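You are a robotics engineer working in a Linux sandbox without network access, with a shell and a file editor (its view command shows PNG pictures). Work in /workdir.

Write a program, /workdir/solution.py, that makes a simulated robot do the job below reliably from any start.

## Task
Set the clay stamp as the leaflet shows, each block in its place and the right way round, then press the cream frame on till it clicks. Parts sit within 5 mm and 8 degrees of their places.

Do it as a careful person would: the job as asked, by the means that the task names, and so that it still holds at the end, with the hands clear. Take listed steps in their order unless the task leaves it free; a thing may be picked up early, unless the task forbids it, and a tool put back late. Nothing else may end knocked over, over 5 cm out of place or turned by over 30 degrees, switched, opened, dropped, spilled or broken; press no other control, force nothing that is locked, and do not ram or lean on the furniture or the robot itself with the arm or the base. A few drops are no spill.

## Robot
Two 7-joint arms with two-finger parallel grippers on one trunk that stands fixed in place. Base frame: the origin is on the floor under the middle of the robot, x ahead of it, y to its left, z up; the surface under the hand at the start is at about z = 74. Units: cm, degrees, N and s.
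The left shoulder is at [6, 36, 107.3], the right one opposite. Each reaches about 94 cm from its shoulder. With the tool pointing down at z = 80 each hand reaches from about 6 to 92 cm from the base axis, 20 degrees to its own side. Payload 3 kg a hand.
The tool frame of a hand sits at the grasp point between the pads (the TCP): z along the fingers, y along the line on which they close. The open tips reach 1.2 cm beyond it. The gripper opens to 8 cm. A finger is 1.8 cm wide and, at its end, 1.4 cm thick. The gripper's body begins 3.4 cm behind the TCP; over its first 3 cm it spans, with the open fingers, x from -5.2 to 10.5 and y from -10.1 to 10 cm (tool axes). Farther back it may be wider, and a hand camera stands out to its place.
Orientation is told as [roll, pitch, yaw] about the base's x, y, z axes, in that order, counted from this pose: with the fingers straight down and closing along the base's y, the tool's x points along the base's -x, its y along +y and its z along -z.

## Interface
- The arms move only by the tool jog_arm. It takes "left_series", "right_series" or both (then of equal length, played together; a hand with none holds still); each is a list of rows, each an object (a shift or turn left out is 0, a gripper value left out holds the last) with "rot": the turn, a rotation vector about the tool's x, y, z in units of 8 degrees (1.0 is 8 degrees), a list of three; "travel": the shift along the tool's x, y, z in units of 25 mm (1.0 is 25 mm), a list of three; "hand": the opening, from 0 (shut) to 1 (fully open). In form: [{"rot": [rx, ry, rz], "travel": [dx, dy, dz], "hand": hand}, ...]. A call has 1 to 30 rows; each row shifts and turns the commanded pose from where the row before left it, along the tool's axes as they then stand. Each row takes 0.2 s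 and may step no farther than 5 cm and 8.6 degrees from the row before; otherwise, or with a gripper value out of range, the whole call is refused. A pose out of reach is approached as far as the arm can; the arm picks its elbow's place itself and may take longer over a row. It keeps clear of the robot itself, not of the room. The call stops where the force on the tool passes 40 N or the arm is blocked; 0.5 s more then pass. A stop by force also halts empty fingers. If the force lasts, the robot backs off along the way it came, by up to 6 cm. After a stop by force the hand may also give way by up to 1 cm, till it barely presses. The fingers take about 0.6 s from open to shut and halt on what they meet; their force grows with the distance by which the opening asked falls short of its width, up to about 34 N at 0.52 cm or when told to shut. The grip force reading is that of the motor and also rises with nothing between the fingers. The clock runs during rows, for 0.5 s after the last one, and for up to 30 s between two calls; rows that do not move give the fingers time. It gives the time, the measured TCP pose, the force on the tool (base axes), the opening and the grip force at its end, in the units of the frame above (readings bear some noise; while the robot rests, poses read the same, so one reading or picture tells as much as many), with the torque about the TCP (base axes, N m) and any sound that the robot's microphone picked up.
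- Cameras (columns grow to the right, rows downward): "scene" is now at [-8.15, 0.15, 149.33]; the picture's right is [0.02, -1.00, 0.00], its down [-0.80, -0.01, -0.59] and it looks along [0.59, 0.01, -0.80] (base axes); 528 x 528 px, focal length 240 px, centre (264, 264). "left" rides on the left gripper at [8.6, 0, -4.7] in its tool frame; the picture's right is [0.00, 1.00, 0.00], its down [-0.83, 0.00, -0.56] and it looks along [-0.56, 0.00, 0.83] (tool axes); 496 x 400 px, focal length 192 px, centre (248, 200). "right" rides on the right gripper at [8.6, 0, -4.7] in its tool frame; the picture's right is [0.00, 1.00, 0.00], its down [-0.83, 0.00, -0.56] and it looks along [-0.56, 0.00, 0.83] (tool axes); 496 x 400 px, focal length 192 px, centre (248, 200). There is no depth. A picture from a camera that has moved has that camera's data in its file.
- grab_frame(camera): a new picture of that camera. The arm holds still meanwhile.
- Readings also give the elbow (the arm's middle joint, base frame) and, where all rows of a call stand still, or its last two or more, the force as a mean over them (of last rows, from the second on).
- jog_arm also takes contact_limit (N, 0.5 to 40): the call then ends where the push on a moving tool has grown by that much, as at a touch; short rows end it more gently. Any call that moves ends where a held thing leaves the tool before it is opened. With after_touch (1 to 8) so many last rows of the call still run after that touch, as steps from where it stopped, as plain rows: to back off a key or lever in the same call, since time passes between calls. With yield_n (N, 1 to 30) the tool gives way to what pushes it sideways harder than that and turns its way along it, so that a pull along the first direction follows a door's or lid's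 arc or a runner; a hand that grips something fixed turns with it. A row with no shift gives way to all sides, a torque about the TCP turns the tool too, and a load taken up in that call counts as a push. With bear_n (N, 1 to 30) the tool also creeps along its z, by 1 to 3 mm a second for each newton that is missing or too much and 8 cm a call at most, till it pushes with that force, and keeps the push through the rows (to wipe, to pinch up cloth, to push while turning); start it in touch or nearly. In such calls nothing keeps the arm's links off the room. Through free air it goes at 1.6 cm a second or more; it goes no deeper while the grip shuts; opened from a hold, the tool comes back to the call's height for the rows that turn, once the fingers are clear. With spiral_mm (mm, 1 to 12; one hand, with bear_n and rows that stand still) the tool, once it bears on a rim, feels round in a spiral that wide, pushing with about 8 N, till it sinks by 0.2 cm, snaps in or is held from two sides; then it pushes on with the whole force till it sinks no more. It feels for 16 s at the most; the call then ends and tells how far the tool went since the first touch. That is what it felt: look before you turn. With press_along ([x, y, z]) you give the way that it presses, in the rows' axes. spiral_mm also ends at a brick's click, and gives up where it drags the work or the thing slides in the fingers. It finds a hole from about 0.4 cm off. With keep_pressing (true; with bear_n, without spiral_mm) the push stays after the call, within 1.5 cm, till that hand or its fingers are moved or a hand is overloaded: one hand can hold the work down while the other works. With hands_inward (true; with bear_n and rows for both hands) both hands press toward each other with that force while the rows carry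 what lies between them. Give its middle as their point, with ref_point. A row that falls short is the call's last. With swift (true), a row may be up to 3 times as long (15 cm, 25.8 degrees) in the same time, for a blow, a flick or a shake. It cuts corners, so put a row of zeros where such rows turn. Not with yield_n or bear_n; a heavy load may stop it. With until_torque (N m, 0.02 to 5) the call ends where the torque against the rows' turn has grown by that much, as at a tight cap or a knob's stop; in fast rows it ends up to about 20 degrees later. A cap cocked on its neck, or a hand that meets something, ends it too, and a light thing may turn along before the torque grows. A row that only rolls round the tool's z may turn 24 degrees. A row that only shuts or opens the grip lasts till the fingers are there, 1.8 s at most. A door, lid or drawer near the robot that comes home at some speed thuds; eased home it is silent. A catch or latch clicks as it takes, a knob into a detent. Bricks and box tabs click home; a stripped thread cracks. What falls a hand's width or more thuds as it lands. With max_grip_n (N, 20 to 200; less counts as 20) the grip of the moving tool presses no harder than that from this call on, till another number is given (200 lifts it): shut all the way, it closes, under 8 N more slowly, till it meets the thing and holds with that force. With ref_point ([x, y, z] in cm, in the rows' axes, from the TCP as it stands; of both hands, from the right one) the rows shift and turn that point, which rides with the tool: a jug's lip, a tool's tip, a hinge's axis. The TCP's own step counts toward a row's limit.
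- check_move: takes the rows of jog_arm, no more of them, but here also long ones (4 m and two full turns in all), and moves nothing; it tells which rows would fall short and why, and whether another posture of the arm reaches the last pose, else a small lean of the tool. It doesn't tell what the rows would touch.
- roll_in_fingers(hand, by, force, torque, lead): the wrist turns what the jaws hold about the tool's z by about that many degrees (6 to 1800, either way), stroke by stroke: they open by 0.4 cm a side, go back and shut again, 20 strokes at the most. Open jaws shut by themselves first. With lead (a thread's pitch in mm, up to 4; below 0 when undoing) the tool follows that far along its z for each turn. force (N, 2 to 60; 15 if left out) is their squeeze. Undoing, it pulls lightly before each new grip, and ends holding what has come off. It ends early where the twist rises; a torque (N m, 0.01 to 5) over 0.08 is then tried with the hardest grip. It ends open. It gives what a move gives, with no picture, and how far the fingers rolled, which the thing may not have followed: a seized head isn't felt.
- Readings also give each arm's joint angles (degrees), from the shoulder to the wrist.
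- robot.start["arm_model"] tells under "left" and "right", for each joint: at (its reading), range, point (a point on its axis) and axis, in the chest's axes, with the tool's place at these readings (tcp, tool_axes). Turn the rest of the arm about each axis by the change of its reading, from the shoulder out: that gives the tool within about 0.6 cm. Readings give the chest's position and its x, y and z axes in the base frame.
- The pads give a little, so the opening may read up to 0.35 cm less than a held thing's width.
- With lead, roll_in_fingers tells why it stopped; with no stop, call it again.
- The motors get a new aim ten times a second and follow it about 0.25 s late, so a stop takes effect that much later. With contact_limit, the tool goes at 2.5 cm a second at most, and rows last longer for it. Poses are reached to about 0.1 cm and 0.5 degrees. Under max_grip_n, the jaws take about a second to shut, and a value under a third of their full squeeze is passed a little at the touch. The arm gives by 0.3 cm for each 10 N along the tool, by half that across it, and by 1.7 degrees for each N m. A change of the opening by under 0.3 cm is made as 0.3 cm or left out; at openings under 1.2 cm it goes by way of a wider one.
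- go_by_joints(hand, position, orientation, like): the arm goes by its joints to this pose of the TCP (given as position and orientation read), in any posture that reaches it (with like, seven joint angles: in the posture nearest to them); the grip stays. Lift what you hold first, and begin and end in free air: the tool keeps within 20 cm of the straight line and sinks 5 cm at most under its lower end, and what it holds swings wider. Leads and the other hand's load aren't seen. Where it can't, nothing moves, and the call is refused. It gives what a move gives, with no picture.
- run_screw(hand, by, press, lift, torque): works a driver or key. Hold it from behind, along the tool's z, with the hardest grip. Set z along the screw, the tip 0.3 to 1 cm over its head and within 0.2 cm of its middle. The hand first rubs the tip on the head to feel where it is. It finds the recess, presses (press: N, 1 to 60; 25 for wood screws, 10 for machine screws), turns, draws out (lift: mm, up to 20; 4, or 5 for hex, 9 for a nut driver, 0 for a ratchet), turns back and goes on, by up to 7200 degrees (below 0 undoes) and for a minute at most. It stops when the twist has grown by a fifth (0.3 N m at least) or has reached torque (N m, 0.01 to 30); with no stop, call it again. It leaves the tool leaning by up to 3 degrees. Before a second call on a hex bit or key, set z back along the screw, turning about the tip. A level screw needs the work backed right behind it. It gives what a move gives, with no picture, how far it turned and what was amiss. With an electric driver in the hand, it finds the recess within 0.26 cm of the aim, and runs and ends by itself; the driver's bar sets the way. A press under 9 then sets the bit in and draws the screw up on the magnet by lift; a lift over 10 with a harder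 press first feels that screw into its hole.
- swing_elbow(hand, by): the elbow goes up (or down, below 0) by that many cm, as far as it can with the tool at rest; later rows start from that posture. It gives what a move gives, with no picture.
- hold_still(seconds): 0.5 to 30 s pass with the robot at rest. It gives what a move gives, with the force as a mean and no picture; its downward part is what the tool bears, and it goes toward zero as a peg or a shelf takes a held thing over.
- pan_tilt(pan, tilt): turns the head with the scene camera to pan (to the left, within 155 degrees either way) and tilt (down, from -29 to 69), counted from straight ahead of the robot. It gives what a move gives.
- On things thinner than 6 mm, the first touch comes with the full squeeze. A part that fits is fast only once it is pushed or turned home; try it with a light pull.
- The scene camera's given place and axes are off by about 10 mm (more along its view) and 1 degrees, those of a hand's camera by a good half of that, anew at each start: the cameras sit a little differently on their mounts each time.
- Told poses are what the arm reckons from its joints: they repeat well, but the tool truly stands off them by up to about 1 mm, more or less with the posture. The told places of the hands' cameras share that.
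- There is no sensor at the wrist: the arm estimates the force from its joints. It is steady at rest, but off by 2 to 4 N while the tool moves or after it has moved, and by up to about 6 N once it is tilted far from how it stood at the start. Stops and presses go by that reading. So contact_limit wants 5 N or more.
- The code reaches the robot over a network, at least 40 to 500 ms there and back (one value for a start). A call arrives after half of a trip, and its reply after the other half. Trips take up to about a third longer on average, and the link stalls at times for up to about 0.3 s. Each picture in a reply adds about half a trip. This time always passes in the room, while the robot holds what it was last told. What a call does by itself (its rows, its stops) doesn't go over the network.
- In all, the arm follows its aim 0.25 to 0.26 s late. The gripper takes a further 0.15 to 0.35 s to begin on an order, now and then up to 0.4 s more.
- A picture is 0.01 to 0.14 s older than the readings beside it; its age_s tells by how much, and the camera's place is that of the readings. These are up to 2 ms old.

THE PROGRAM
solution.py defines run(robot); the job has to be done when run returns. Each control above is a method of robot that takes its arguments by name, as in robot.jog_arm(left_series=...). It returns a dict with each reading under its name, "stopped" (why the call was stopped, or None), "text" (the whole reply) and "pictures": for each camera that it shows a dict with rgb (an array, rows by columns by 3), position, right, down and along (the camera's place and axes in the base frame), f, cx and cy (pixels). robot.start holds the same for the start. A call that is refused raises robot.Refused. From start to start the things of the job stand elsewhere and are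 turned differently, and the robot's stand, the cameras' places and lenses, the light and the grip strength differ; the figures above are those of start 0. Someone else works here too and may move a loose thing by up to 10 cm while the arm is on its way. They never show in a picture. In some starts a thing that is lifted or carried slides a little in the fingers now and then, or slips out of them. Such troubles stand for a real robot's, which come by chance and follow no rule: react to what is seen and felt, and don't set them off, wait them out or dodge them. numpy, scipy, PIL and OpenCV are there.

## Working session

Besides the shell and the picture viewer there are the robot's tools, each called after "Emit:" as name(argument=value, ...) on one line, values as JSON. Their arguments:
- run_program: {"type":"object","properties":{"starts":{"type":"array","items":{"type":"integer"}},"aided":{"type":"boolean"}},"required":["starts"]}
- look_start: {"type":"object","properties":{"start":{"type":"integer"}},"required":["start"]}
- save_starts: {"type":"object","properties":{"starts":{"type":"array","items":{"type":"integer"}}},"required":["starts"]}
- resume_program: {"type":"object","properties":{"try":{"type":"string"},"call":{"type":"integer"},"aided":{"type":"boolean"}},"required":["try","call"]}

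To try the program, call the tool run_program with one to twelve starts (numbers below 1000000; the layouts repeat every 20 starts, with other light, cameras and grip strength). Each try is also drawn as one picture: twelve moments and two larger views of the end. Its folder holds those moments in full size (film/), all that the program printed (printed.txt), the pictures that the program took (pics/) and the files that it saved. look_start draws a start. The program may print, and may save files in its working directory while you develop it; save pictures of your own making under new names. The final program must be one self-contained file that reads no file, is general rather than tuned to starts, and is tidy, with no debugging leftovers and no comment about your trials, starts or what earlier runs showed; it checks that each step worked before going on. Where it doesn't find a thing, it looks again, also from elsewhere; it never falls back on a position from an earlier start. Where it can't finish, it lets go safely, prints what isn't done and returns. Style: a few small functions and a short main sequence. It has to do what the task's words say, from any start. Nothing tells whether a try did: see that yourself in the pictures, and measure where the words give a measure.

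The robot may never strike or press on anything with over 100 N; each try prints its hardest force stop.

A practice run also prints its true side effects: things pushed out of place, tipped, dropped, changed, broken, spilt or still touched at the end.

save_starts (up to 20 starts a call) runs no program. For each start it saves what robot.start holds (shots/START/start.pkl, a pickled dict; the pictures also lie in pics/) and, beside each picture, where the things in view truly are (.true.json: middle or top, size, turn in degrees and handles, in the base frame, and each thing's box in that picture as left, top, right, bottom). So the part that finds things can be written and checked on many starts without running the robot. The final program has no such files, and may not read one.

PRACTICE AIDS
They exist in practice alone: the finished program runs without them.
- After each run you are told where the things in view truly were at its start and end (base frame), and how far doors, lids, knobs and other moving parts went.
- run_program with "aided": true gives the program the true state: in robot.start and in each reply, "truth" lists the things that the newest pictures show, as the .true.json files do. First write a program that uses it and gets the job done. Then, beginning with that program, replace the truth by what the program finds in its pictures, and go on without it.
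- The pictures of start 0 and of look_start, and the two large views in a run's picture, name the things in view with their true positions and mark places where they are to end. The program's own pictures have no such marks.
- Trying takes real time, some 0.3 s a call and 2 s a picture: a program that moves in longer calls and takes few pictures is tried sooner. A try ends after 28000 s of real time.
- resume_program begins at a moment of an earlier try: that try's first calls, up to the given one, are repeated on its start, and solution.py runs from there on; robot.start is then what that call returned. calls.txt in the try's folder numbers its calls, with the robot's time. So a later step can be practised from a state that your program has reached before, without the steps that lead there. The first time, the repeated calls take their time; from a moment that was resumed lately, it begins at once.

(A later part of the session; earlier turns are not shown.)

```bash
cd /workdir && cat see.py
```

```text
"""Sets the clay stamp's blocks into the steel bed as the leaflet shows and presses the frame on."""
import functools
import itertools

import cv2
import numpy as np
from numpy.linalg import inv, norm
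from scipy.optimize import least_squares, minimize, nnls
from scipy.signal import find_peaks
from scipy.spatial.transform import Rotation

TABLE = 74.0


# ---------------------------------------------------------------- poses (4 x 4; cm and degrees)

def pose(at=(0, 0, 0), turn=(0, 0, 0)):
    T = np.eye(4)
    T[:3, :3], T[:3, 3] = Rotation.from_euler("xyz", turn, degrees=True).as_matrix(), at
    return T


def shift(x=0, y=0, z=0, roll=0, pitch=0, yaw=0):
    return pose((x, y, z), (roll, pitch, yaw))


def parts(T):
    """x, y, z, roll, pitch and yaw of a pose."""
    return np.append(T[:3, 3], Rotation.from_matrix(T[:3, :3]).as_euler("xyz", degrees=True))


def apply(T, points):
    return np.asarray(points, float) @ T[:3, :3].T + T[:3, 3]


def grid(*axes):
    return np.array(list(itertools.product(*axes)), float)


# ---------------------------------------------------------------- shapes of the parts

def rectangle(hx, hy, z, cut):
    return ([[(cut - hx, y, z), (hx - cut, y, z)] for y in (-hy, hy)]
            + [[(x, cut - hy, z), (x, hy - cut, z)] for x in (-hx, hx)])


def arc(rx, ry, x=0, y=0, start=0, end=360, n=17):
    a = np.radians(np.linspace(start, end, n))
    return np.column_stack([x + rx * np.cos(a), y + ry * np.sin(a)])


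def box(hx, hy, low, high, x=0, y=0):
    return grid((x - hx, x + hx), (y - hy, y + hy), (low, high))


def walls(hx, hy, ix, iy, low, high):
    return ([box(hx, (hy - iy) / 2, low, high, y=s * (hy + iy) / 2) for s in (-1, 1)]
            + [box((hx - ix) / 2, hy, low, high, x=s * (hx + ix) / 2) for s in (-1, 1)])


class Shape:
    """Points along a thing's edges, and the boxes that make up its body."""

    def __init__(self, lines, boxes=()):
        points, tangents = [], []
        for a, b in np.array(lines, float):
            n = round(7 * norm(b - a) ** 0.5)
            points += [a + (b - a) * (i + 0.5) / n for i in range(n)]
            tangents += [(b - a) / norm(b - a)] * n
        self.points, self.tangents, self.boxes = np.array(points), np.array(tangents), list(boxes)


PAD = np.array([[(.93, 4, .9), (.93, 4.8, .9)], [(.93, 4.89, .8), (.93, 4.89, -.4)],
                [(.8, 4.89, -.51), (-.8, 4.89, -.51)], [(-.93, 4.8, -.51), (-.93, 4.1, -.51)],
                [(-.93, 4.91, -.74), (-.93, 5.57, -2.02)], [(.93, 5.38, .8), (.93, 5.38, -.4)]])
FINGERS = Shape([*PAD, *PAD * (1, -1, 1)])
FINGER_BODY = [box(1, .75, -.6, 1.15, y=.7), np.vstack([box(1, .35, -.6, -.5, y=1.1), box(1, .55, -2.2, -2, y=2.1)]),
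               box(1.1, .9, -4, -2, y=1.85)]
CAMERA = pose((8.56, 0, -4.7), (-34.22, 0, 90))
HOLES = [np.pad(arc(.47, .47, x, n=11)[i:i + 2], ((0, 0), (0, 1)), constant_values=1.2)
         for x in (-10.45, 10.45) for i in range(10)]
BED = Shape(rectangle(11.6, 2.97, 2, .6) + rectangle(9.06, 1.54, 1.97, .1) + rectangle(9.08, 1.555, 1.2, .1),
            walls(11.5, 2.9, 9.1, 1.58, 0, 1.94))
FRAME = Shape(rectangle(11.6, 2.5, 1.17, .6) + rectangle(9.15, 1.28, 1.2, .1) + rectangle(9.15, 1.28, 0, .1) + HOLES,
              walls(11.5, 2.4, 9.18, 1.31, .03, 1.15))
FRAME_LEVELS = ((1.2, 0), (.7, 15), (.7, -15), (0, 0))
FLAT_SLACK, FRAME_SLACK = (1, 1, 0, 0, 0, 2), (1, 1, .3, 5, 2, 2)
SHEET = np.array([(-21, 12.4, 26.5), (-21, 0, 0), (21, 0, 0), (21, 12.4, 26.5)])
LEAFLET = Shape(list(zip(SHEET, SHEET[1:])))

# The signs as seen from above (mirrored), and each block's hue in degrees and depth of colour.
STROKES = {
    "I": [[(0, -.8), (0, .8)]],
    "T": [[(0, -.8), (0, .8)], [(-.5, .8), (.5, .8)]],
    "V": [[(-.5, .8), (0, -.8), (.5, .8)]],
    "A": [[(-.5, -.8), (0, .8), (.5, -.8)], [(-.33, -.3), (.33, -.3)]],
    "E": [[(-.5, .8), (.5, .8), (.5, -.8), (-.5, -.8)], [(.5, 0), (-.3, 0)]],
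    "R": [[(.5, -.8), (.5, .8), *arc(.42, .4, 0, .4, 90, 270, 7), (.5, 0)], [(.05, 0), (-.5, -.8)]],
    "C": [arc(.55, .8, -.05, 0, -135, 135)],
    "O": [arc(.5, .8)],
}
SIGNS = {name: np.array([[(*(end + dot), z) for end in ends for dot in arc(.16, .16, n=9) for z in (2.9, 3.15)]
                         for line in lines for ends in zip(line, line[1:])]) for name, lines in STROKES.items()}
SIGNS["star"] = np.array([[(*dot, z) for dot in [*arc(1, 1, 0, 0, a - 22.5, a + 22.5, 3) * [[.38], [.76], [.38]], (0, 0)]
                           for z in (2.9, 3.15)] for a in range(0, 360, 45)])
HUES = {"E": (83, 1.15), "R": (62, .8), "C": (34, .72), "O": (-5, .39),
        "V": (-58, .43), "I": (-110, .6), "T": (-150, .58), "A": (162, .44)}
FOOT = np.vstack([box(.76, 1.37, 0, 0), box(.885, 1.5, .13, .7)])
BODY = np.vstack([box(.885, 1.2, .7, 2.7), box(.76, 1.08, 2.85, 2.85)])
TOP = box(.82, 1.14, 2.8, 2.8)


# ---------------------------------------------------------------- pictures

class View:
    """A hand camera's picture, where it was taken from, and the pixels that show the table."""

    def __init__(self, picture, mount, opening):
        told = np.eye(4)
        told[:3, :3] = Rotation.from_matrix(np.array([picture[k] for k in ("right", "down", "along")]).T).as_matrix()
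        told[:3, 3] = picture["position"]
        self.tool = told @ inv(CAMERA)
        self.camera = self.tool @ mount
        self.focal, self.centre = picture["f"], np.array([picture["cx"], picture["cy"]]) - 0.5
        self.rgb = cv2.GaussianBlur(np.asarray(picture["rgb"], np.float32), (0, 0), 0.6)
        self.tone = np.log(self.rgb + 25)
        self.free = np.ones(self.rgb.shape[:2], np.uint8)
        if opening is not None:
            for piece, side in itertools.product(FINGER_BODY, (-1, 1)):
                self.cover(self.tool, (piece + (0, opening / 2, 0)) * (1, side, 1))
            self.cover(self.tool, box(2.2, 10, -4, -3.4))

    def colours(self):
        """Each pixel's lightness and its colour as a complex number, both counted from the table's."""
        spots = grid(range(28, 90, 2), range(-45, 45, 2), [TABLE])
        spots = spots[self.sees(spots)]
        table = np.median(sample(self.rgb, self.pixels(spots)) if len(spots) else self.rgb.reshape(-1, 3), axis=0)
        tone = np.log((self.rgb + 12) / (table + 12))
        return tone.mean(2), tone @ np.array([.707 + .408j, -.707 + .408j, -.816j], np.complex64)

    def pixels(self, points):
        q = apply(inv(self.camera), points)
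        return self.centre + self.focal * q[..., :2] / np.maximum(q[..., 2:], 0.1)

    def ground(self, uv, z):
        """Where the rays of these pixels meet the height z."""
        ray = np.insert((np.asarray(uv) - self.centre) / self.focal, 2, 1, axis=-1) @ self.camera[:3, :3].T
        return self.camera[:3, 3] + ray * (z - self.camera[2, 3]) / np.minimum(ray[..., 2:], -1e-3)

    def cover(self, place, corners):
        hull = cv2.convexHull(self.pixels(apply(place, corners)).astype(np.int32))
        cv2.fillConvexPoly(self.free, hull, 0)
        cv2.polylines(self.free, [hull], True, 0, 4)

    def sees(self, points, solids=()):
        uv = self.pixels(points)
        seen = ((uv > 3) & (uv < 2 * self.centre - 3)).all(1) & (sample(self.free, uv)[:, 0] > 0)
        for place, boxes in solids:
            start = apply(inv(place), points)
            ray = apply(inv(place), self.camera[:3, 3]) - start + 1e-9
            for corners in boxes:
                a, b = (corners.min(0) - start) / ray, (corners.max(0) - start) / ray
                near, far = np.minimum(a, b).max(1), np.maximum(a, b).min(1)
                seen &= (near > far) | (far < 0) | (near > 1)
        return seen


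def sample(image, uv):
    spots = uv.reshape(-1, uv.shape[-2], 2).astype(np.float32)
    return cv2.remap(image, spots, None, cv2.INTER_LINEAR).reshape(*uv.shape[:-1], -1)


# ---------------------------------------------------------------- finding things by their edges

def search(shape, view, spots, turns, blur, count=1):
    """The poses, out of all spots with all turns, at which most of the shape's edges lie along the picture's."""
    slope = cv2.Sobel(view.tone, -1, 1, 0) + 1j * cv2.Sobel(view.tone, -1, 0, 1)
    field = view.free * (slope ** 2).sum(2) / ((abs(slope) ** 2).sum(2) + 0.3 ** 2)
    field = cv2.GaussianBlur(np.dstack([field.real, field.imag]).astype(np.float32), (0, 0), blur)
    pick, scores = np.linspace(0, len(shape.points) - 1, 48).astype(int), []
    for turn in turns:
        back = (inv(view.camera) @ pose(turn=turn))[:3, :3].T
        q = apply(inv(view.camera), spots).astype(np.float32)[:, None] + (shape.points[pick] @ back).astype(np.float32)
        flat, t = (q[..., 0] + 1j * q[..., 1]) / np.maximum(q[..., 2], 0.1), shape.tangents[pick] @ back
        along = (t[:, 0] + 1j * t[:, 1]).astype(np.complex64) - flat * t[:, 2].astype(np.float32) + 1e-6
        edges = sample(field, view.centre + view.focal * np.dstack([flat.real, flat.imag]))
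        scores.append(-((edges[..., 0] + 1j * edges[..., 1]) * along.conj() / along).real.sum(1))
    best, score, turn = [], np.max(scores, axis=0), np.argmax(scores, axis=0)
    for _ in range(count):
        i = np.argmax(score)
        best.append(pose(spots[i], turns[turn[i]]))
        score[norm(spots - spots[i], axis=1) < 4] = -np.inf
    return best


def find_edges(view, shape, place, radius, solids):
    """For each visible point of the shape, the picture's edge nearby: its pixel, normal and strength."""
    points = apply(place, shape.points)
    seen = np.flatnonzero(view.sees(points, [(place, shape.boxes), *solids]))
    if not len(seen):
        return seen, np.zeros((0, 2)), np.zeros((0, 2)), np.zeros(0)
    uv = view.pixels(points[seen])
    along = view.pixels(apply(place, (shape.points + 0.01 * shape.tangents)[seen])) - uv
    along /= norm(along, axis=1, keepdims=True) + 1e-9
    normal = along[:, ::-1] * (1, -1)
    offsets = np.arange(-radius - 1, radius + 1.1, 0.5)
    line = uv[:, None] + offsets[:, None] * normal[:, None]
    profile = sum(sample(view.tone, line + t * along[:, None]) for t in (-1, 0, 1)) / 3
    slope = norm(profile[:, 2:] - profile[:, :-2], axis=2)
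    before, middle, after = slope[:, :-2], slope[:, 1:-1], slope[:, 2:]
    offsets = offsets[2:-2] + 0.25 * np.clip((after - before) / (2 * middle - before - after + 1e-9), -1, 1)
    strength = (middle >= np.maximum(before, after)) * middle ** 2 / (middle ** 2 + 0.06 ** 2)
    best = np.arange(len(seen)), np.argmax(strength * np.exp(-(offsets / radius) ** 2), axis=1)
    return seen, uv + offsets[best][:, None] * normal, normal, strength[best]


def fit(shape, place, views, slack, radii=(6, 4, 3, 2, 2), solids=()):
    """Pulls the shape onto the pictures' edges. Gives its pose and the share of its edges that match."""
    slack, x = np.array(slack, float), np.zeros(6)
    free = np.flatnonzero(slack)

    def misses(x):
        points = apply(place @ shift(*x), shape.points)
        return np.concatenate([((view.pixels(points[i]) - at) * normal).sum(1)
                               for view, (i, at, normal, _) in zip(views, found)])

    for radius in radii:
        found = [find_edges(view, shape, place @ shift(*x), radius, solids) for view in views]
        strength, miss = np.concatenate([f[3] for f in found]), misses(x)
        slopes = np.array([misses(x + 1e-3 * np.eye(6)[k]) - miss for k in free]).T / 1e-3
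        step = np.zeros(len(free))
        for _ in range(8):
            weighted = slopes.T * strength / (1 + ((miss + slopes @ step) / (radius / 4)) ** 2) ** 2
            step = np.linalg.solve(weighted @ slopes + np.diag(slack[free] ** -2),
                                   -weighted @ miss - x[free] / slack[free] ** 2)
        x[free] += step
    return place @ shift(*x), np.sum(strength * np.exp(-misses(x) ** 2)) / max(len(miss), 60)


def calibrate(pictures):
    """Where a camera really sits on its hand, from where the open fingers appear in its pictures."""
    view = View(dict(pictures[0], rgb=np.mean([p["rgb"] for p in pictures], axis=0)), CAMERA, None)
    view.camera = CAMERA
    offsets = grid(np.linspace(-1.4, 1.4, 27), np.linspace(-1.4, 1.4, 27), np.linspace(-3, 3, 41)) @ CAMERA[:3, :3].T
    start, = search(FINGERS, view, offsets, [(0, 0, 0)], 1.2)
    fingers, share = fit(FINGERS, start, [view], (1, 1, 1, .8, .8, .8), (4, 3, 2, 2))
    return inv(fingers) @ CAMERA, share


def home_in(shape, near, view, reach=2, levels=((0, 0),), slack=FLAT_SLACK):
    """Fits a shape that lies roughly at a pose, at one of these levels (height and roll)."""
    x, y, _, _, _, yaw = parts(near)
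    steps, tries = np.linspace(-reach, reach, 17), []
    for z, roll in levels:
        turns = grid([roll], [0], yaw + np.linspace(-3, 3, 9) * reach)
        start, = search(shape, view, grid(x + steps, y + steps, [TABLE + z]), turns, 1)
        tries.append(fit(shape, start, [view], slack, (3, 2, 2)))
    return max(tries, key=lambda t: t[1])


def find_leaflet(views):
    spots, turns = grid(np.arange(68, 104, .8), np.arange(-30, 22, 1.2), [TABLE]), grid([0], [0], range(-114, -65, 3))
    return max((fit(LEAFLET, home_in(LEAFLET, near, view)[0], views, FLAT_SLACK, (4, 3, 3))
                for view in views for near in search(LEAFLET, view, spots, turns, 2, 2)), key=lambda t: t[1])


def steel(view, place):
    """How much bluer than the table a long part's rails are: about 1 for the bed and 0 for the frame."""
    rails = view.pixels(apply(place, grid(range(-9, 10), (-2, 2), [1.6])))
    return np.clip(-np.median(sample(view.colours[1].imag.astype(np.float32), rails)) / 0.08 - 0.7, 0, 1)


def find_long_parts(views):
    """The poses of the bed and the frame, each still open to a half turn."""
    spots, turns = grid(np.arange(30, 92, 1), np.arange(-32, 32, 1), [TABLE]), grid([0], [0], range(0, 180, 6))
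    beds, frames = [], []
    for view in views:
        for near in search(BED, view, spots, turns, 2.5, 3):
            for shape, found, tint, how in ((BED, beds, 0.2, ()), (FRAME, frames, -0.2, (2, FRAME_LEVELS, FRAME_SLACK))):
                place, share = home_in(shape, near, view, *how)
                found.append((share * view.sees(apply(place, shape.points)).mean() + tint * steel(view, place), place))
    return [max(found, key=lambda t: t[0])[1] for found in (beds, frames)]


def stripe_side(view, bed):
    """The bed's pose turned so that the red stripe is on its -y wall, told from a view of either wall."""
    side = np.sign(apply(inv(bed), view.camera[:3, 3])[1])
    wall = view.pixels(apply(bed, grid(range(-5, 6), [3 * side], [1.5])))
    red = np.median(sample(view.colours[1].real.astype(np.float32), wall)) > 0.22
    return bed if red == (side < 0) else bed @ shift(yaw=180)


# ---------------------------------------------------------------- finding blocks by colour and outline

def ink(view, name):
    """How strongly each pixel has the block's colour, and which pixels can tell."""
    light, colour = view.colours
    if name == "star":
        return -light, view.free * cv2.erode((abs(colour) < 0.3).astype(np.uint8), np.ones((4, 4)))
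    hue, depth = HUES[name]
    turned = colour * np.exp(-1j * np.radians(hue))
    spread = abs(np.angle(turned + 0.1, deg=True))
    return np.clip(turned.real / depth * np.clip((21 - spread) / 9, 0, 1), 0, 0.8), view.free


def patches(view, name):
    """The spots over the table at which a patch of the block's colour and size is seen."""
    image, valid = ink(view, name)
    if name == "star":
        width = 2 * round(2.5 * view.focal / (view.camera[2, 3] - TABLE)) + 1
        image = cv2.morphologyEx(image, cv2.MORPH_TOPHAT, np.ones((width, width)))
    mask = cv2.morphologyEx((image > 0.45) * valid, cv2.MORPH_OPEN, np.ones((2, 2)))
    _, _, stats, centres = cv2.connectedComponentsWithStats(cv2.morphologyEx(mask, cv2.MORPH_CLOSE, np.ones((5, 5))))
    for area, spot in zip(stats[1:, 4], view.ground(centres[1:], TABLE + 1.5)):
        size = area * (apply(inv(view.camera), spot)[2] / view.focal) ** 2
        if 1.5 < size < 25 and 24 < spot[0] < 95 and abs(spot[1]) < 60:
            yield spot


class Patch:
    """The part of a picture round a block, to be compared with drawings of that block."""

    def __init__(self, view, name, middle):
        self.view, self.name = view, name
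        uv = view.pixels(middle + box(2, 2, -2, 2))
        self.corner = np.clip(uv.min(0), 0, 2 * view.centre - 8).astype(int)
        self.size = np.clip(uv.max(0), self.corner + 8, 2 * view.centre).astype(int) - self.corner
        window = tuple(slice(a, a + n) for a, n in zip(self.corner[::-1], self.size[::-1]))
        self.ink, self.valid = (image[window].astype(np.float32) for image in ink(view, name))
        self.seen = self.detail(self.ink)

    def detail(self, image):
        """The image without its slow shading."""
        total, weight = (cv2.GaussianBlur(m, (0, 0), min(self.size.max() / 16, 4)) for m in (image * self.valid, self.valid))
        return self.valid * (image - total / (weight + 1e-6))

    def draw(self, place):
        """Masks of the block's body, its top and its sign."""
        body, top, sign = np.zeros((3, *4 * self.size[::-1]), np.uint8)
        outlines = [(body, FOOT), (body, BODY)]
        if apply(inv(place), self.view.camera[:3, 3])[2] > 3.2:
            outlines += [(top, TOP), *((sign, stroke) for stroke in SIGNS[self.name])]
        for mask, corners in outlines:
            dots = (self.view.pixels(apply(place, corners)) - self.corner + 0.5) * 64 - 8
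            cv2.fillConvexPoly(mask, cv2.convexHull(dots.astype(np.int32)), 255, shift=4)
        return [cv2.GaussianBlur(cv2.resize(mask, self.size, interpolation=cv2.INTER_AREA) / np.float32(255), (0, 0), 0.9)
                for mask in (body & ~sign, top & ~sign, sign)]

    def likeness(self, place):
        """How much of the patch the block explains at this pose, from 0 to 1."""
        masks = self.draw(place)
        body, top, sign = (self.detail(mask).ravel() for mask in masks)
        _, rest = nnls(np.column_stack([body, body - 0.7 * top, body + top, body - sign]), self.seen.ravel())
        filled = np.sum(masks[0] * self.valid * self.ink) / (np.sum(masks[0] * self.valid) + 1)
        return (1 - (rest / (norm(self.seen) + 1e-6)) ** 2) * np.clip(filled / 0.4, 0, 1)

    def slide(self, place):
        """The pose shifted level to where its drawing best matches the patch, and how well it does."""
        drawing, reach = self.detail(self.draw(place)[0]), self.size.max() // 6
        _, best, _, at = cv2.minMaxLoc(cv2.matchTemplate(np.pad(self.seen, reach), drawing, cv2.TM_CCORR))
        middle = apply(place, (0, 0, 1.5))
        moved = self.view.ground(self.view.pixels(middle) + at - reach, middle[2])
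        return pose(moved - middle) @ place, best / (norm(drawing) + 1e-6)

    def refine(self, place, steps, axes=None):
        """Climbs to the best pose nearby; steps are the first moves tried along and about the given axes."""
        axes = pose(apply(place, (0, 0, 1.5))) if axes is None else axes
        moves = np.diag(np.array(steps, float))[np.flatnonzero(steps)]

        def moved(x):
            return axes @ shift(*x @ moves) @ inv(axes) @ place
        best = minimize(lambda x: -self.likeness(moved(x)), np.zeros(len(moves)), method="Nelder-Mead",
                        options=dict(initial_simplex=np.eye(len(moves) + 1, len(moves), -1), xatol=0.05, fatol=1e-3))
        return moved(best.x), -best.fun


def find_block(view, name, spot, rests):
    """The best pose of a block seen at a spot, resting in one of these ways, and its likeness."""
    patch, tries = Patch(view, name, spot), []
    for rest, half in itertools.product(rests, (0, 180)):
        starts = [patch.slide(shift(*spot[:2], TABLE, yaw=half + yaw) @ rest) for yaw in range(0, 180, 12)]
        tries.append(patch.refine(max(starts, key=lambda t: t[1])[0], (.15, .15, 0, 0, 0, 6)))
    return max(tries, key=lambda t: t[1])


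def held_block(view, place):
    """How a block has slid and tipped in the fingers, from where its near face begins and ends; None if unseen."""
    eye = apply(inv(place), view.camera[:3, 3])
    face, heights = 0.885 * np.sign(eye[0]), np.arange(-1.6, 4, 0.02)
    strip = view.pixels(apply(place, grid([face], np.linspace(-.9, .9, 9), heights)))
    tone = sample(view.tone, strip).reshape(9, -1, 3).mean(0)
    step = tone[6:] - tone[:-6]
    low = max((h for h in heights[3 + find_peaks(norm(step, axis=1), 0.12)[0]] if h < 1), default=None)
    if low is None:
        return None
    darkening = (0.02 - step.mean(1)) * np.exp(-((heights[3:-3] - low - 2.8) / 0.35) ** 2)
    high, axes = heights[3 + np.argmax(darkening)], inv(place) @ view.tool

    def moved(x):
        return axes @ shift(x=x[0], z=x[1], pitch=x[2]) @ inv(axes)

    def misses(x):
        rays = apply(moved(x), [(face * .97, 0, .1), (face * .86, 0, 2.85)]) - eye
        return np.append((eye[2] + rays[:, 2] * (face - eye[0]) / rays[:, 0] - (low, high)) / 0.05, x / (.05, 1, 2))
    return place @ moved(least_squares(misses, np.zeros(3)).x)


def read_sign(view, place, name, reach=0.7):
    """How well the sign of a block near this pose matches, and how far along x and y from the pose it lies."""
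    xs, ys = np.arange(-.8 - reach, .81 + reach, .05), np.arange(-1.7, 1.71, .05)
    seen = sample(view.tone, view.pixels(apply(place, grid(xs, ys, [3.15]))).reshape(len(xs), -1, 2)).mean(2)
    drawing = np.zeros((33, 45), np.float32)
    for stroke in SIGNS[name]:
        cv2.fillConvexPoly(drawing, cv2.convexHull(np.int32(np.round(stroke[:, 1::-1] / .05 + (22, 16)))), -1 if name == "E" else 1)
    around = np.float32(cv2.GaussianBlur(abs(drawing), (0, 0), 3) > 0.04)
    matches = cv2.matchTemplate(seen, cv2.GaussianBlur(drawing, (0, 0), 2), cv2.TM_CCOEFF_NORMED, mask=around)
    _, match, _, (j, i) = cv2.minMaxLoc(np.nan_to_num(matches, posinf=0))
    return match, xs[i + 16], ys[j + 22]
```

```bash
cd /workdir && cat act.py
```

```text
from see import *  # dev
def note(*a, **k): pass  # dev


# ---------------------------------------------------------------- the arms

DOWN = np.diag([-1.0, 1, -1, 1])
HAND = np.vstack([grid((-2.2, 2.2), np.linspace(-10.1, 10.1, 15), [-3.4]), grid((-5.2, 9), (-1.7, 0, 1.7), [-4.6]),
                  box(.1, 1.6, -7, -6, x=10.5), box(3, 10.3, -10, -6)])
FINGER = np.vstack([grid((-.93, 0, .93), (0, .7, 1.4), (1.2, 0)), grid((-1, 0, 1), (1.6, 2.6), [-2])])


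class Trouble(Exception):
    """A step did not work out."""


def raised(T, by):
    return shift(z=by) @ T


def heading(T):
    return np.degrees(np.arctan2(-T[0, 1], T[1, 1]))


def wrap(angle):
    return (angle + 180) % 360 - 180


def apart(A, B):
    """The distance and the angle between two poses."""
    return norm(A[:3, 3] - B[:3, 3]), np.degrees(Rotation.from_matrix(A[:3, :3].T @ B[:3, :3]).magnitude())


def clearance(points, solids):
    """How far the points stay outside all these solids."""
    return min(np.maximum(corners.min(0) - local, local - corners.max(0)).max(1).min()
               for place, boxes in solids for local in [apply(inv(place), points)] for corners in boxes)


class Arm:
    def __init__(self, robot, name, side):
        self.robot, self.name, self.side, self.reading = robot, name, side, robot.start
        self.shoulder = np.array([6, 36 * side, 107.3])
        self.home = shift(40, 42 * side, 100) @ DOWN
        self.aim, self.mount, self.load = self.tool(), None, None

    def read(self, key):
        return self.reading[f"{self.name}_{key}"]

    def tool(self):
        return pose(self.read("position"), self.read("orientation")) @ DOWN

    def twist(self, T):
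        """How far the last joint stands from the middle of its range."""
        x, y, _ = T[:3, 3] - self.shoulder
        return wrap(heading(T) - np.degrees(np.arctan2(y, x)) + 45 * self.side)

    def strain(self, T):
        """A cost for holding the tool at this pose; infinite if it is out of reach."""
        wrist = apply(T, (0, 0, -20.7)) - self.shoulder
        along = wrist @ T[:3, 2]
        stretch, twist = np.hypot(along, np.sqrt(wrist @ wrist - along ** 2) - 8.8), abs(self.twist(T))
        if stretch > 70.3 or twist > 157:
            return np.inf
        return max(stretch - 64, 0) / 4 + max(twist - 120, 0) / 40 + np.degrees(np.arccos(min(-T[2, 2], 1))) / 8

    def way(self, goals, step=4.5):
        """Poses from the present aim through the goals, turning the way round that the wrist allows."""
        poses = [self.aim]
        for goal in goals:
            start = poses[-1]
            turn = self.twist(goal) - self.twist(start)
            turn += wrap(heading(goal) - heading(start) - turn)
            rest = Rotation.from_matrix((shift(yaw=turn) @ start)[:3, :3].T @ goal[:3, :3]).as_rotvec()
            count = int(max(apart(start, goal)[0] / step, (abs(turn) + np.degrees(norm(rest))) / 8)) + 1
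            for t in np.arange(1, count + 1) / count:
                T = shift(yaw=turn * t) @ start
                T[:3, :3] = T[:3, :3] @ Rotation.from_rotvec(rest * t).as_matrix()
                T[:3, 3] = start[:3, 3] + t * (goal[:3, 3] - start[:3, 3])
                poses.append(T)
        return poses

    def jog(self, rows, **how):
        self.reading = self.robot.jog_arm(**{f"{self.name}_series": rows}, **how)
        return not self.reading["stopped"]

    def move(self, *goals, step=4.5, opening=None, **how):
        """Moves through the goals. Tells whether it got there; only a guarded move may end short."""
        poses = self.way(goals, step)
        rows = [{"travel": (d[:3, 3] / 2.5).tolist(),
                 "rot": (Rotation.from_matrix(d[:3, :3]).as_rotvec(degrees=True) / 8).tolist()}
                for d in (inv(a) @ b for a, b in zip(poses, poses[1:]))]
        if opening:
            rows[0]["hand"] = opening / 8
        arrived = all(self.jog(rows[i:i + 30], **how) for i in range(0, len(rows), 30))
        distance, angle = apart(self.tool(), poses[-1])
        note("move", self.name, parts(poses[-1] @ DOWN), "err", parts(inv(poses[-1]) @ self.tool()), "F", self.read("force"), self.read("opening"), self.read("joint angles"), self.reading["stopped"], self.reading.get("sound"))  # dev
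        arrived = arrived and distance < 1 and angle < 4
        self.aim = poses[-1] if arrived else self.tool()
        if not arrived and not how:
            raise Trouble(self.reading["stopped"] or "the hand fell short of its aim")
        return arrived

    def straighten(self):
        """At its home, brings the elbow back up if it has wandered."""
        if abs(self.read("joint angles")[2]) > 20:
            x, y, z, *turn = parts(self.home @ DOWN).tolist()
            self.reading = self.robot.go_by_joints(hand=self.name, position=[x, y, z], orientation=turn,
                                                   like=[-10 * self.side, -31, 0, 160, 0, 51, -10 * self.side])
            self.aim = self.home
            note("straighten", self.read("joint angles"), parts(inv(self.home) @ self.tool()))  # dev

    def fingers(self, opening):
        self.jog([{"hand": opening / 8}])
        note("fingers", self.read("opening"), self.read("grip_force"), self.read("force"), self.reading["stopped"], self.reading.get("sound"))  # dev
        return self.read("opening")

    def picture(self):
        return self.robot.grab_frame(camera=self.name)["pictures"][self.name]

    def look(self):
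        view = View(self.picture(), self.mount, self.read("opening"))
        note("look", self.name, "tool-aim", parts(inv(self.aim) @ view.tool), "tool-reading", parts(inv(self.tool()) @ view.tool), view=view)  # dev
        self.aim = view.tool
        return view


# ---------------------------------------------------------------- what is known of the table

WORD = ["star", "O", "V", "I", "T", "A", "E", "R", "C", "star"]
ORDER = [9, 8, 7, 6, 5, 0, 1, 2, 3, 4]
SLOTS = [shift(x=np.sign(k - 4.5) * (8.18 - 1.78 * min(k, 9 - k)) if k != 4 else -.89, z=1.2) for k in range(10)]
BLOCK_BOX, BED_BOX, FRAME_BOX = box(.89, 1.5, 0, 3.15), box(11.6, 3, 0, 2), box(11.6, 2.5, 0, 1.2)
UPRIGHT = [np.eye(4)]
TIPPED = [shift(z=z, roll=roll, pitch=pitch) @ shift(z=-1.5) for z, roll, pitch in ((.89, 0, 90), (1.37, 98.5, 0), (1.65, 180, 0))]
LOOKOUTS = [(50, 22, 103, 25), (66, 20, 102, 10), (58, 12, 98, -10)]


class Thing:
    """A loose part: its name, its pose and the box round it."""

    def __init__(self, name, place):
        self.name, self.place, self.box = name, place, FRAME_BOX if name == "frame" else BLOCK_BOX


class Scene:
    def __init__(self, robot):
        self.arms = [Arm(robot, "left", 1), Arm(robot, "right", -1)]
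        self.leaflet = self.bed = self.frame = self.rest = None
        self.blocks, self.filled = [], set()
        self.dice = np.random.default_rng(0)

    def backdrop(self):
        return [(self.leaflet @ shift(roll=-25.1), [box(21, 4, 0, 29.3, y=4)])] if self.leaflet is not None else []

    def stamp(self):
        return [(self.bed, [BED_BOX]), *((self.bed @ SLOTS[k], [BLOCK_BOX]) for k in self.filled)]

    def solids(self, but):
        return self.backdrop() + self.stamp() + [(t.place, [t.box]) for t in (self.frame, *self.blocks) if t is not but]

    def travel(self, arm, goal, opening=None):
        """Takes a hand to a pose in free air, round the leaflet and with the other hand out of the way."""
        for other in self.arms:
            if other is not arm and goal is not arm.home and apart(other.aim, other.home)[0] > 2:
                self.travel(other, other.home, 8)
        if abs(arm.read("joint angles")[2]) > 35 and arm.load is None and goal is not arm.home:
            self.travel(arm, arm.home)
        outline = HAND if arm.load is None else np.vstack([HAND, apply(inv(arm.grip), arm.load.box)])
        goals = [goal]
        if self.backdrop() and min(clearance(apply(T, outline), self.backdrop()) for T in arm.way(goals, 2)) < 0.2:
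            goals = [shift(x=min(58 - T[0, 3], 0)) @ T for T in (arm.aim, goal)] + goals
        arm.move(*goals, opening=opening)
        if goal is arm.home:
            arm.straighten()

    def look_from(self, poses, opening=8):
        """A view from whichever of these poses a hand takes most easily."""
        cost, arm, T = min(((arm.strain(T) + apart(arm.aim, T)[0] / 100, arm, T) for arm in self.arms for T in poses
                            if clearance(apply(T, HAND), self.backdrop()) > 0.5), key=lambda t: t[0], default=[np.inf] * 3)
        if cost == np.inf:
            raise Trouble("no hand can get a look")
        self.travel(arm, T, opening)
        return arm.look()

    def look_across(self, place):
        """A view of a long part from its side."""
        x, y, _, _, _, yaw = parts(place)
        return self.look_from([shift(x, y, TABLE + 10, yaw=yaw + turn) @ shift(x=-back, pitch=tilt) @ DOWN
                               for turn in (90, -90) for back, tilt in ((4, 0), (7, -20))])

    def hide_long_parts(self, view):
        view.cover(self.leaflet, SHEET)
        view.cover(self.frame.place, FRAME_BOX)
        for place, (corners,) in self.stamp():
            view.cover(place, corners)

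    def survey(self):
        """Looks over the whole table and finds everything afresh."""
        views = []
        for arm in self.arms:
            pictures = []
            for x, y, z, pitch in LOOKOUTS + self.dice.uniform(-2, 2, (3, 4)):
                self.travel(arm, shift(x, y * arm.side, z, pitch=pitch) @ DOWN, 8)
                pictures.append(arm.picture())
            if arm.mount is None:
                arm.mount, share = calibrate(pictures)
                note("mount", parts(inv(CAMERA) @ arm.mount), share, **{arm.name + "_mount": arm.mount})  # dev
            views += [View(picture, arm.mount, 8) for picture in pictures]
        self.leaflet, share = find_leaflet(views)
        note("leaflet", parts(self.leaflet), share)  # dev
        for view in views:
            view.cover(self.leaflet, SHEET)
        bed, frame = find_long_parts(views)
        self.frame = Thing("frame", fit(FRAME, frame, views, FRAME_SLACK)[0])
        bed = fit(BED, bed, views, FLAT_SLACK)[0]
        view = self.look_across(bed)
        self.bed = stripe_side(view, self.refit_bed(view, bed))
        self.read_row(view)
        self.rest = self.frame.place if self.rest is None else self.rest
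        note("bed", parts(self.bed), "frame", parts(self.frame.place))  # dev
        for view in views:
            self.hide_long_parts(view)
        wanted = [WORD[k] for k in ORDER if k not in self.filled]
        self.blocks = [Thing(name, place) for name in dict.fromkeys(wanted)
                       for place in locate(views, name)[:wanted.count(name)]]
        note("blocks", *[x for b in self.blocks for x in (b.name, parts(b.place)[[0, 1, 5]])])  # dev

    def read_row(self, view):
        """Notes which places in the bed hold their block, the right way round."""
        filled = set()
        for k, name in enumerate(WORD):
            (match, x, y), (flipped, *_) = (read_sign(view, self.bed @ SLOTS[k] @ shift(yaw=yaw), name) for yaw in (0, 180))
            if match > max(0.45 if k in self.filled else 0.62, flipped - 0.05) and abs(x) < 0.43 and abs(y) < 0.52:
                filled.add(k)
            if match > .45 or k in self.filled: note("row", name, match, flipped, x, y, k in filled)  # dev
        self.filled = filled

    def refit_bed(self, view, near):
        row = [(near @ SLOTS[k], [BLOCK_BOX]) for k in self.filled]
        bed, share = fit(BED, near, [view], FLAT_SLACK, (8, 6, 4, 3, 2, 2), row)
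        note("refit bed", parts(inv(near) @ bed), share)  # dev
        if share < 0.3:
            raise Trouble("the bed is not where it was")
        return bed


def locate(views, name):
    """The poses at which the views show a block of this kind, the surest first."""
    sightings = [find_block(view, name, spot, UPRIGHT) for view in views for spot in patches(view, name)]
    found = []
    for place, likeness in sorted(sightings, key=lambda t: -t[1]):
        if all(apart(place, other)[0] > 2 for _, other in found):
            found.append((sum(max(t[1] - 0.3, 0) for t in sightings if apart(place, t[0])[0] <= 2), place))
    note("locate", name, *[(round(s, 2), parts(p)[:2].round()) for s, p in found if s > 0])  # dev
    return [place for score, place in sorted(found, key=lambda t: -t[0]) if score > 0.1]


# ---------------------------------------------------------------- choosing a grip

class Grip:
    """A way to hold a thing: the tool's pose on it, the width held and the opening to come down with."""

    def __init__(self, at, yaw, pitch, width, final, cost=0):
        self.tool = pose(at, (0, pitch, yaw)) @ DOWN
        self.width, self.opening, self.final, self.cost = width, width + (2 if width > 4 else 1.2), final, cost
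        self.fingers = np.vstack([(FINGER + (0, self.opening / 2, 0)) * (1, side, 1) for side in (-1, 1)])


def tips(pitch):
    """How far under the TCP the fingers reach when the tool leans."""
    return 1.2 * np.cos(np.radians(pitch)) + 0.93 * abs(np.sin(np.radians(pitch)))


def block_grips(ahead):
    """Grips on a block that is to be slid this way along its x; the fingers stay behind its leading face."""
    for yaw, pitch in itertools.product((0, 90, 180, 270), (0, 15, -15, 30, -30, 42, -42)):
        across_y = yaw % 180 == 0
        yield Grip((-ahead * across_y * (0.2 + 0.012 * abs(pitch)), 0, 1.1 + tips(pitch)), yaw, pitch,
                   2.4 if across_y else 1.78, across_y and abs(pitch) < 20)


def frame_grips():
    for yaw, along, pitch in itertools.product((0, 180), (1.5, 4, -2), (0, 12, -12, 25, -25)):
        for y, width in ((0, 5), (1.89, 1.22), (-1.89, 1.22)):
            yield Grip((along if yaw else -along, y, 0.15 + tips(pitch)), yaw, pitch, width, y == 0, abs(along - 1.5) / 2)


def grip_cost(scene, arm, thing, grip, place, solids):
    """The cost of holding a thing so at this pose; infinite if the hand can't be there."""
    T = place @ grip.tool
    cost = arm.strain(T) + grip.cost
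    if cost < np.inf:
        hand, fingers = apply(T, HAND), apply(T, grip.fingers)
        room = min(clearance(hand, solids) - 0.4, hand[:, 2].min() - TABLE - 0.4, clearance(fingers, solids) + 0.05)
        cost = cost + 0.2 / (room + 0.1) if room > 0 and fingers[:, 2].min() > TABLE else np.inf
    return cost + apart(arm.aim, T)[0] / 200 + abs(arm.twist(T) - arm.twist(arm.aim)) / 600


def free_spots(scene, thing):
    """Poses on the bare table, within easy reach, at which a thing can be set down; the nearest first."""
    solids, yaw = scene.solids(thing) + [(scene.rest, [box(10, 4, -1, 1)])], parts(thing.place)[5]
    outline = grid(*(np.linspace(a, b, int(b - a) + 2) for a, b in zip(thing.box[0, :2], thing.box[-1, :2])), [1])
    spots = [shift(x, y, TABLE, yaw=yaw + turn) for x, y, turn in grid(range(42, 72, 4), range(-32, 33, 4), range(0, 360, 45))]
    spots.sort(key=lambda T: np.dot(apart(T, thing.place), (1, 0.1)))
    return (T for T in spots if clearance(apply(T, outline), solids) > 3.5)


def plan(scene, thing, grips, goal):
    """The arm, the grip and the thing's pose for the next move, and where to: the goal or else a better spot."""
    solids = scene.solids(thing)
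    places = [thing.place @ shift(yaw=yaw) for yaw in ((0, 180) if thing.name in ("frame", "star", "O", "I") else (0,))]
    picks = [(grip_cost(scene, arm, thing, grip, place, solids), arm, grip, place)
             for arm in scene.arms for grip in grips for place in places]
    picks = sorted((pick for pick in picks if pick[0] < np.inf), key=lambda t: t[0])
    direct = [(cost + grip_cost(scene, arm, thing, grip, goal, scene.backdrop()), arm, grip, place, goal)
              for cost, arm, grip, place in picks if grip.final]
    best = min(direct, key=lambda t: t[0], default=[np.inf])
    if best[0] < np.inf:
        return best[1:]
    for _, arm, grip, place in picks:
        for spot in itertools.islice(free_spots(scene, thing), 60):
            spot = spot @ inv(thing.place) @ place
            if grip_cost(scene, arm, thing, grip, spot, solids) < np.inf:
                return arm, grip, place, spot
    raise Trouble(f"no hand can take the {thing.name}")
```

```bash
cd /workdir && cat job.py; cat devtail.py; cat build.py; cat lg.sh; cat rec.py
```

```text
from act import *  # dev


# ---------------------------------------------------------------- handling the parts

HOVER = 5.6


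def sight(scene, arm, thing):
    """Looks at a thing from above and takes its exact pose, even if it has been moved."""
    view = arm.look()
    if thing is scene.frame:
        thing.place, share = home_in(FRAME, thing.place, view, 1, FRAME_LEVELS, FRAME_SLACK)
        note("sight frame", parts(thing.place), share)  # dev
        if share < 0.45:
            raise Trouble("the frame is not where it was")
        return
    scene.hide_long_parts(view)
    for spot in sorted(patches(view, thing.name), key=lambda spot: norm(spot - thing.place[:3, 3])):
        place, likeness = find_block(view, thing.name, spot, UPRIGHT)
        note("sight", thing.name, parts(place)[[0, 1, 5]], "from", parts(thing.place)[[0, 1, 5]], likeness)  # dev
        if likeness > 0.6:
            thing.place = place
            return
    raise Trouble(f"the {thing.name} block is not where it was")


def take(scene, thing, grips, goal):
    """Grips a thing and lifts it. Gives the arm and the pose that the thing can be brought to."""
    seen_by = None
    for _ in range(5):
        arm, grip, place, to = plan(scene, thing, grips, goal)
        hover = raised(place @ grip.tool, HOVER)
        note("plan", thing.name, arm.name, parts(grip.tool @ DOWN), "direct" if to is goal else parts(to))  # dev
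        if arm is seen_by and np.all(np.less(apart(arm.aim, hover), (2, 25))):
            break
        scene.travel(arm, hover, grip.opening)
        sight(scene, arm, thing)
        seen_by = arm
    else:
        raise Trouble(f"no steady view of the {thing.name}")
    arm.move(raised(hover, -1.5), opening=grip.opening)
    if not arm.move(place @ grip.tool, step=0.5, contact_limit=9):
        raise Trouble(f"the fingers met something at the {thing.name}")
    if abs(arm.fingers(0) + 0.1 - grip.width) > 0.3:
        raise Trouble(f"the fingers missed the {thing.name}")
    arm.load, arm.grip, arm.width = thing, grip.tool, arm.read("opening")
    arm.move(hover, step=2)
    return arm, to


def check_hold(arm):
    """Looks at what the hand holds and notes how it sits in the fingers."""
    if abs(arm.read("opening") - arm.width) > 0.3:
        raise Trouble(f"the {arm.load.name} left the fingers")
    view = arm.look()
    place = view.tool @ inv(arm.grip)
    if arm.load.name == "frame":
        place, match = fit(FRAME, place, [view], (1, .1, .3, .5, 2, .3), (10, 6, 4, 3, 2))
        place = place if match > 0.4 else None
    else:
        place, match = held_block(view, place), 1
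    if place is None:
        raise Trouble(f"the {arm.load.name} has shifted in the fingers")
    note("hold", arm.load.name, parts(arm.grip @ inv(view.tool) @ place), match)  # dev
    arm.grip = inv(place) @ view.tool
    view.cover(place, arm.load.box)
    return view


def release(arm):
    arm.load = None
    arm.fingers(arm.width + 1)
    arm.move(raised(arm.aim, HOVER), step=2)


def set_down(scene, arm, spot):
    scene.travel(arm, raised(spot @ arm.grip, HOVER))
    arm.move(raised(spot @ arm.grip, 0.05), step=0.3, contact_limit=7)
    arm.load.place = arm.aim @ inv(arm.grip)
    release(arm)


def fetch(scene, thing, grips, goal):
    """Gets a thing into a hand that can bring it to the goal, by way of a better spot if need be."""
    for _ in range(4):
        arm, to = take(scene, thing, grips, goal)
        if to is goal:
            return arm
        set_down(scene, arm, to)
    raise Trouble(f"found no grip to place the {thing.name} with")


def lower_in(scene, arm, seat, short):
    """Lowers the load to a pose on the bed, after one look at both from beside it. It may stop this much short."""
    for _ in range(3):
        T = seat @ arm.grip
        toward_camera, side = np.sign(T[0, 0]), np.sign(apply(inv(scene.bed), arm.shoulder)[1])
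        back = toward_camera * max(3 - toward_camera * T[0, 3], 0)
        scene.travel(arm, scene.bed @ shift(back, side * (9.5 if arm.load is scene.frame else 7), 4.2) @ T)
        scene.bed = scene.refit_bed(check_hold(arm), scene.bed)
        goal = scene.bed @ seat @ arm.grip
        arm.move(raised(goal, 4.2), raised(goal, 3.8), step=3)
        aim, view = arm.aim, arm.look()  # dev
        arm.aim = aim  # dev
        view.cover(view.tool @ inv(arm.grip), arm.load.box)  # dev
        note("again", parts(inv(scene.bed) @ fit(BED, scene.bed, [view], FLAT_SLACK, solids=scene.stamp()[1:])[0]))  # dev
        arm.move(goal, step=0.3, contact_limit=8)
        if arm.aim[2, 3] < goal[2, 3] + short:
            return
        arm.move(raised(arm.aim, goal[2, 3] + 4.5 - arm.aim[2, 3]), step=2)
    raise Trouble(f"the {arm.load.name} did not go in")


def set_block(scene, k):
    """Lowers a block into the channel a little short of its place, then slides it up to its neighbour."""
    ahead = np.sign(k - 4.5) * (k != ORDER[-1])
    block = next((block for block in scene.blocks if block.name == WORD[k]), None)
    if block is None:
        raise Trouble(f"the {WORD[k]} block was not found")
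    entry = SLOTS[k] @ shift(x=-0.55 * ahead, z=0.15)
    arm = fetch(scene, block, list(block_grips(ahead)), scene.bed @ entry)
    lower_in(scene, arm, entry, 0.3)
    for _ in range(3 * int(abs(ahead))):
        short = -ahead * parts(inv(scene.bed @ SLOTS[k]) @ arm.aim @ inv(arm.grip))[0]
        if short > 0.25:
            arm.move(pose((short + 0.4) * ahead * scene.bed[:3, 0]) @ arm.aim, step=0.11, contact_limit=5)
            note("slid", k, parts(inv(scene.bed @ SLOTS[k]) @ arm.tool() @ inv(arm.grip)))  # dev
    release(arm)
    scene.blocks.remove(block)
    scene.filled.add(k)


def set_frame(scene):
    """Lowers the frame over the blocks on to the pins and presses it home."""
    seat = shift(z=2)
    arm = fetch(scene, scene.frame, list(frame_grips()), scene.bed @ seat)
    lower_in(scene, arm, seat, 0.9)
    arm.look()  # dev
    arm.jog([{}] * 15, bear_n=30)
    note("press", arm.reading["text"], parts(inv(scene.bed @ seat) @ arm.tool() @ inv(arm.grip)))  # dev
    arm.aim = arm.tool()
    arm.look()  # dev
    release(arm)
    scene.look_across(scene.bed)  # dev


def let_go(scene):
    for arm in scene.arms:
        arm.move(raised(arm.aim, max(TABLE + 8.5 - arm.aim[2, 3], 0)), step=2)
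        if arm.load and abs(arm.read("opening") - arm.width) < 0.3:
            spot = next(T for T in free_spots(scene, arm.load) if arm.strain(T @ arm.grip) < np.inf)
            set_down(scene, arm, spot)
        arm.load = None
        arm.look()  # dev


def run(robot):
    scene = Scene(robot)
    for _ in range(5):
        try:
            scene.survey()
            for k in ORDER:
                if k not in scene.filled:
                    set_block(scene, k)
            view = scene.look_across(scene.bed)
            scene.bed = scene.refit_bed(view, scene.bed)
            scene.read_row(view)
            if len(scene.filled) < 10:
                raise Trouble("the row is not right")
            set_frame(scene)
            break
        except Trouble as trouble:
            print(trouble)
            note("TROUBLE", trouble)  # dev
            let_go(scene)
    for arm in scene.arms:
        scene.travel(arm, arm.home, 8)


# ================================================================ development recorder
import pickle as _pickle, time as _time, traceback as _traceback
np.set_printoptions(suppress=True, linewidth=250, precision=2)
_calls, _notes, _log = [], [], None


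def note(*a, view=None, **k):
    if _log:
        text = " ".join(f"{x:.2f}" if isinstance(x, (float, np.floating)) else str(x) for x in a)
        _log.write(f"[{len(_calls)}] {text}\n"); _log.flush()
        _notes.append((len(_calls), a, k))


class _Recorder:
    def __init__(self, robot):
        self._robot, self.start, self.Refused = robot, robot.start, robot.Refused

    def __getattr__(self, name):
        def call(**k):
            try:
                reply = getattr(self._robot, name)(**k)
            except self.Refused as e:
                _calls.append((name, k, str(e))); raise
            keep = dict(reply)
            keep["pictures"] = {c: dict(p, rgb=cv2.imencode(".png", np.asarray(p["rgb"], np.uint8))[1]) for c, p in (reply.get("pictures") or {}).items()}
            _calls.append((name, k, keep))
            return reply
        return call


_run = run


def run(robot):
    global _log
    _log = open("log.txt", "w"); t0 = _time.process_time()
    try:
        _run(_Recorder(robot))
    except Exception:
        note(_traceback.format_exc()); print(_traceback.format_exc()[-400:])
    finally:
        note("cpu", _time.process_time() - t0)
        _pickle.dump(dict(start={k: v for k, v in robot.start.items() if k != "pictures"}, calls=_calls, notes=[(n, [x if not isinstance(x, Exception) else str(x) for x in a], k) for n, a, k in _notes]), open("record.pkl", "wb"))
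import sys, re
dev = 'final' not in sys.argv
out = []
for f in ('see.py', 'act.py', 'job.py'):
    for line in open(f).read().splitlines():
        if line.endswith('# dev') and (not dev or line.startswith(('from ', 'def note'))): continue
        out.append(line)
text = '\n'.join(out) + '\n' + (open('devtail.py').read() if dev else '')
open('solution.py', 'w').write(text); compile(text, 'solution.py', 'exec'); print(len(text.splitlines()), 'lines', 'dev' if dev else 'final')
#!/bin/bash
# usage: lg.sh run [from to]   compact log
f=$(ls -d /workdir/runs/$1 | tail -1)/log.txt
if [ -z "$2" ]; then grep -E '^\[[0-9]+\] (plan|hold|refit|again|slid|TROUBLE|press|sight|cpu|row|Trace)|stopped' $f | sed -E 's/ err .*(stopped in row [0-9]+)[^:]*:(.{22}).*/ \1\2/; s/ +/ /g; s/\[ /[/g' | cut -c1-150
else awk -v a=$2 -v b=$3 '{n=substr($1,2)+0} n>=a && n<=b' $f | grep -v '] look' | sed -E 's/\[[-0-9., ]*\] None None//; s/ +/ /g; s/\[ /[/g' | cut -c1-${4:-230}; fi
from data2 import *
from job import *
import see, act, job
class Rec:
    def __init__(s, pat):
        s.dir=sorted(glob.glob(f'/workdir/runs/{pat}'))[-1]; d=pickle.load(open(s.dir+'/record.pkl','rb')); s.calls,s.notes,s.start=d['calls'],d['notes'],d['start']
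        s.mounts={k[:-6]:v for _,_,kw in s.notes for k,v in kw.items() if k.endswith('_mount')}
    def pic(s,n):
        name,k,r=s.calls[n-1]; side=k['camera']; p=r['pictures'][side]
        return side,dict(p,rgb=cv2.imdecode(p['rgb'],1))
    def opening(s,n,side):
        for name,k,r in s.calls[:n][::-1]:
            if isinstance(r,dict) and side+'_opening' in r: return r[side+'_opening']
    def view(s,n):
        side,p=s.pic(n); return View(p,s.mounts[side],s.opening(n,side))
    def at(s,word,n=None): return [(i,a,k) for i,a,k in s.notes if a and isinstance(a[0],str) and a[0].startswith(word) and n in(None,i)]
    def pics(s): return [i+1 for i,c in enumerate(s.calls) if c[0]=='grab_frame']
def label(im,t): 
    im=np.ascontiguousarray(im); cv2.putText(im,str(t),(4,16),0,.55,(0,0,0),3); cv2.putText(im,str(t),(4,16),0,.55,(255,255,255),1); return im
```

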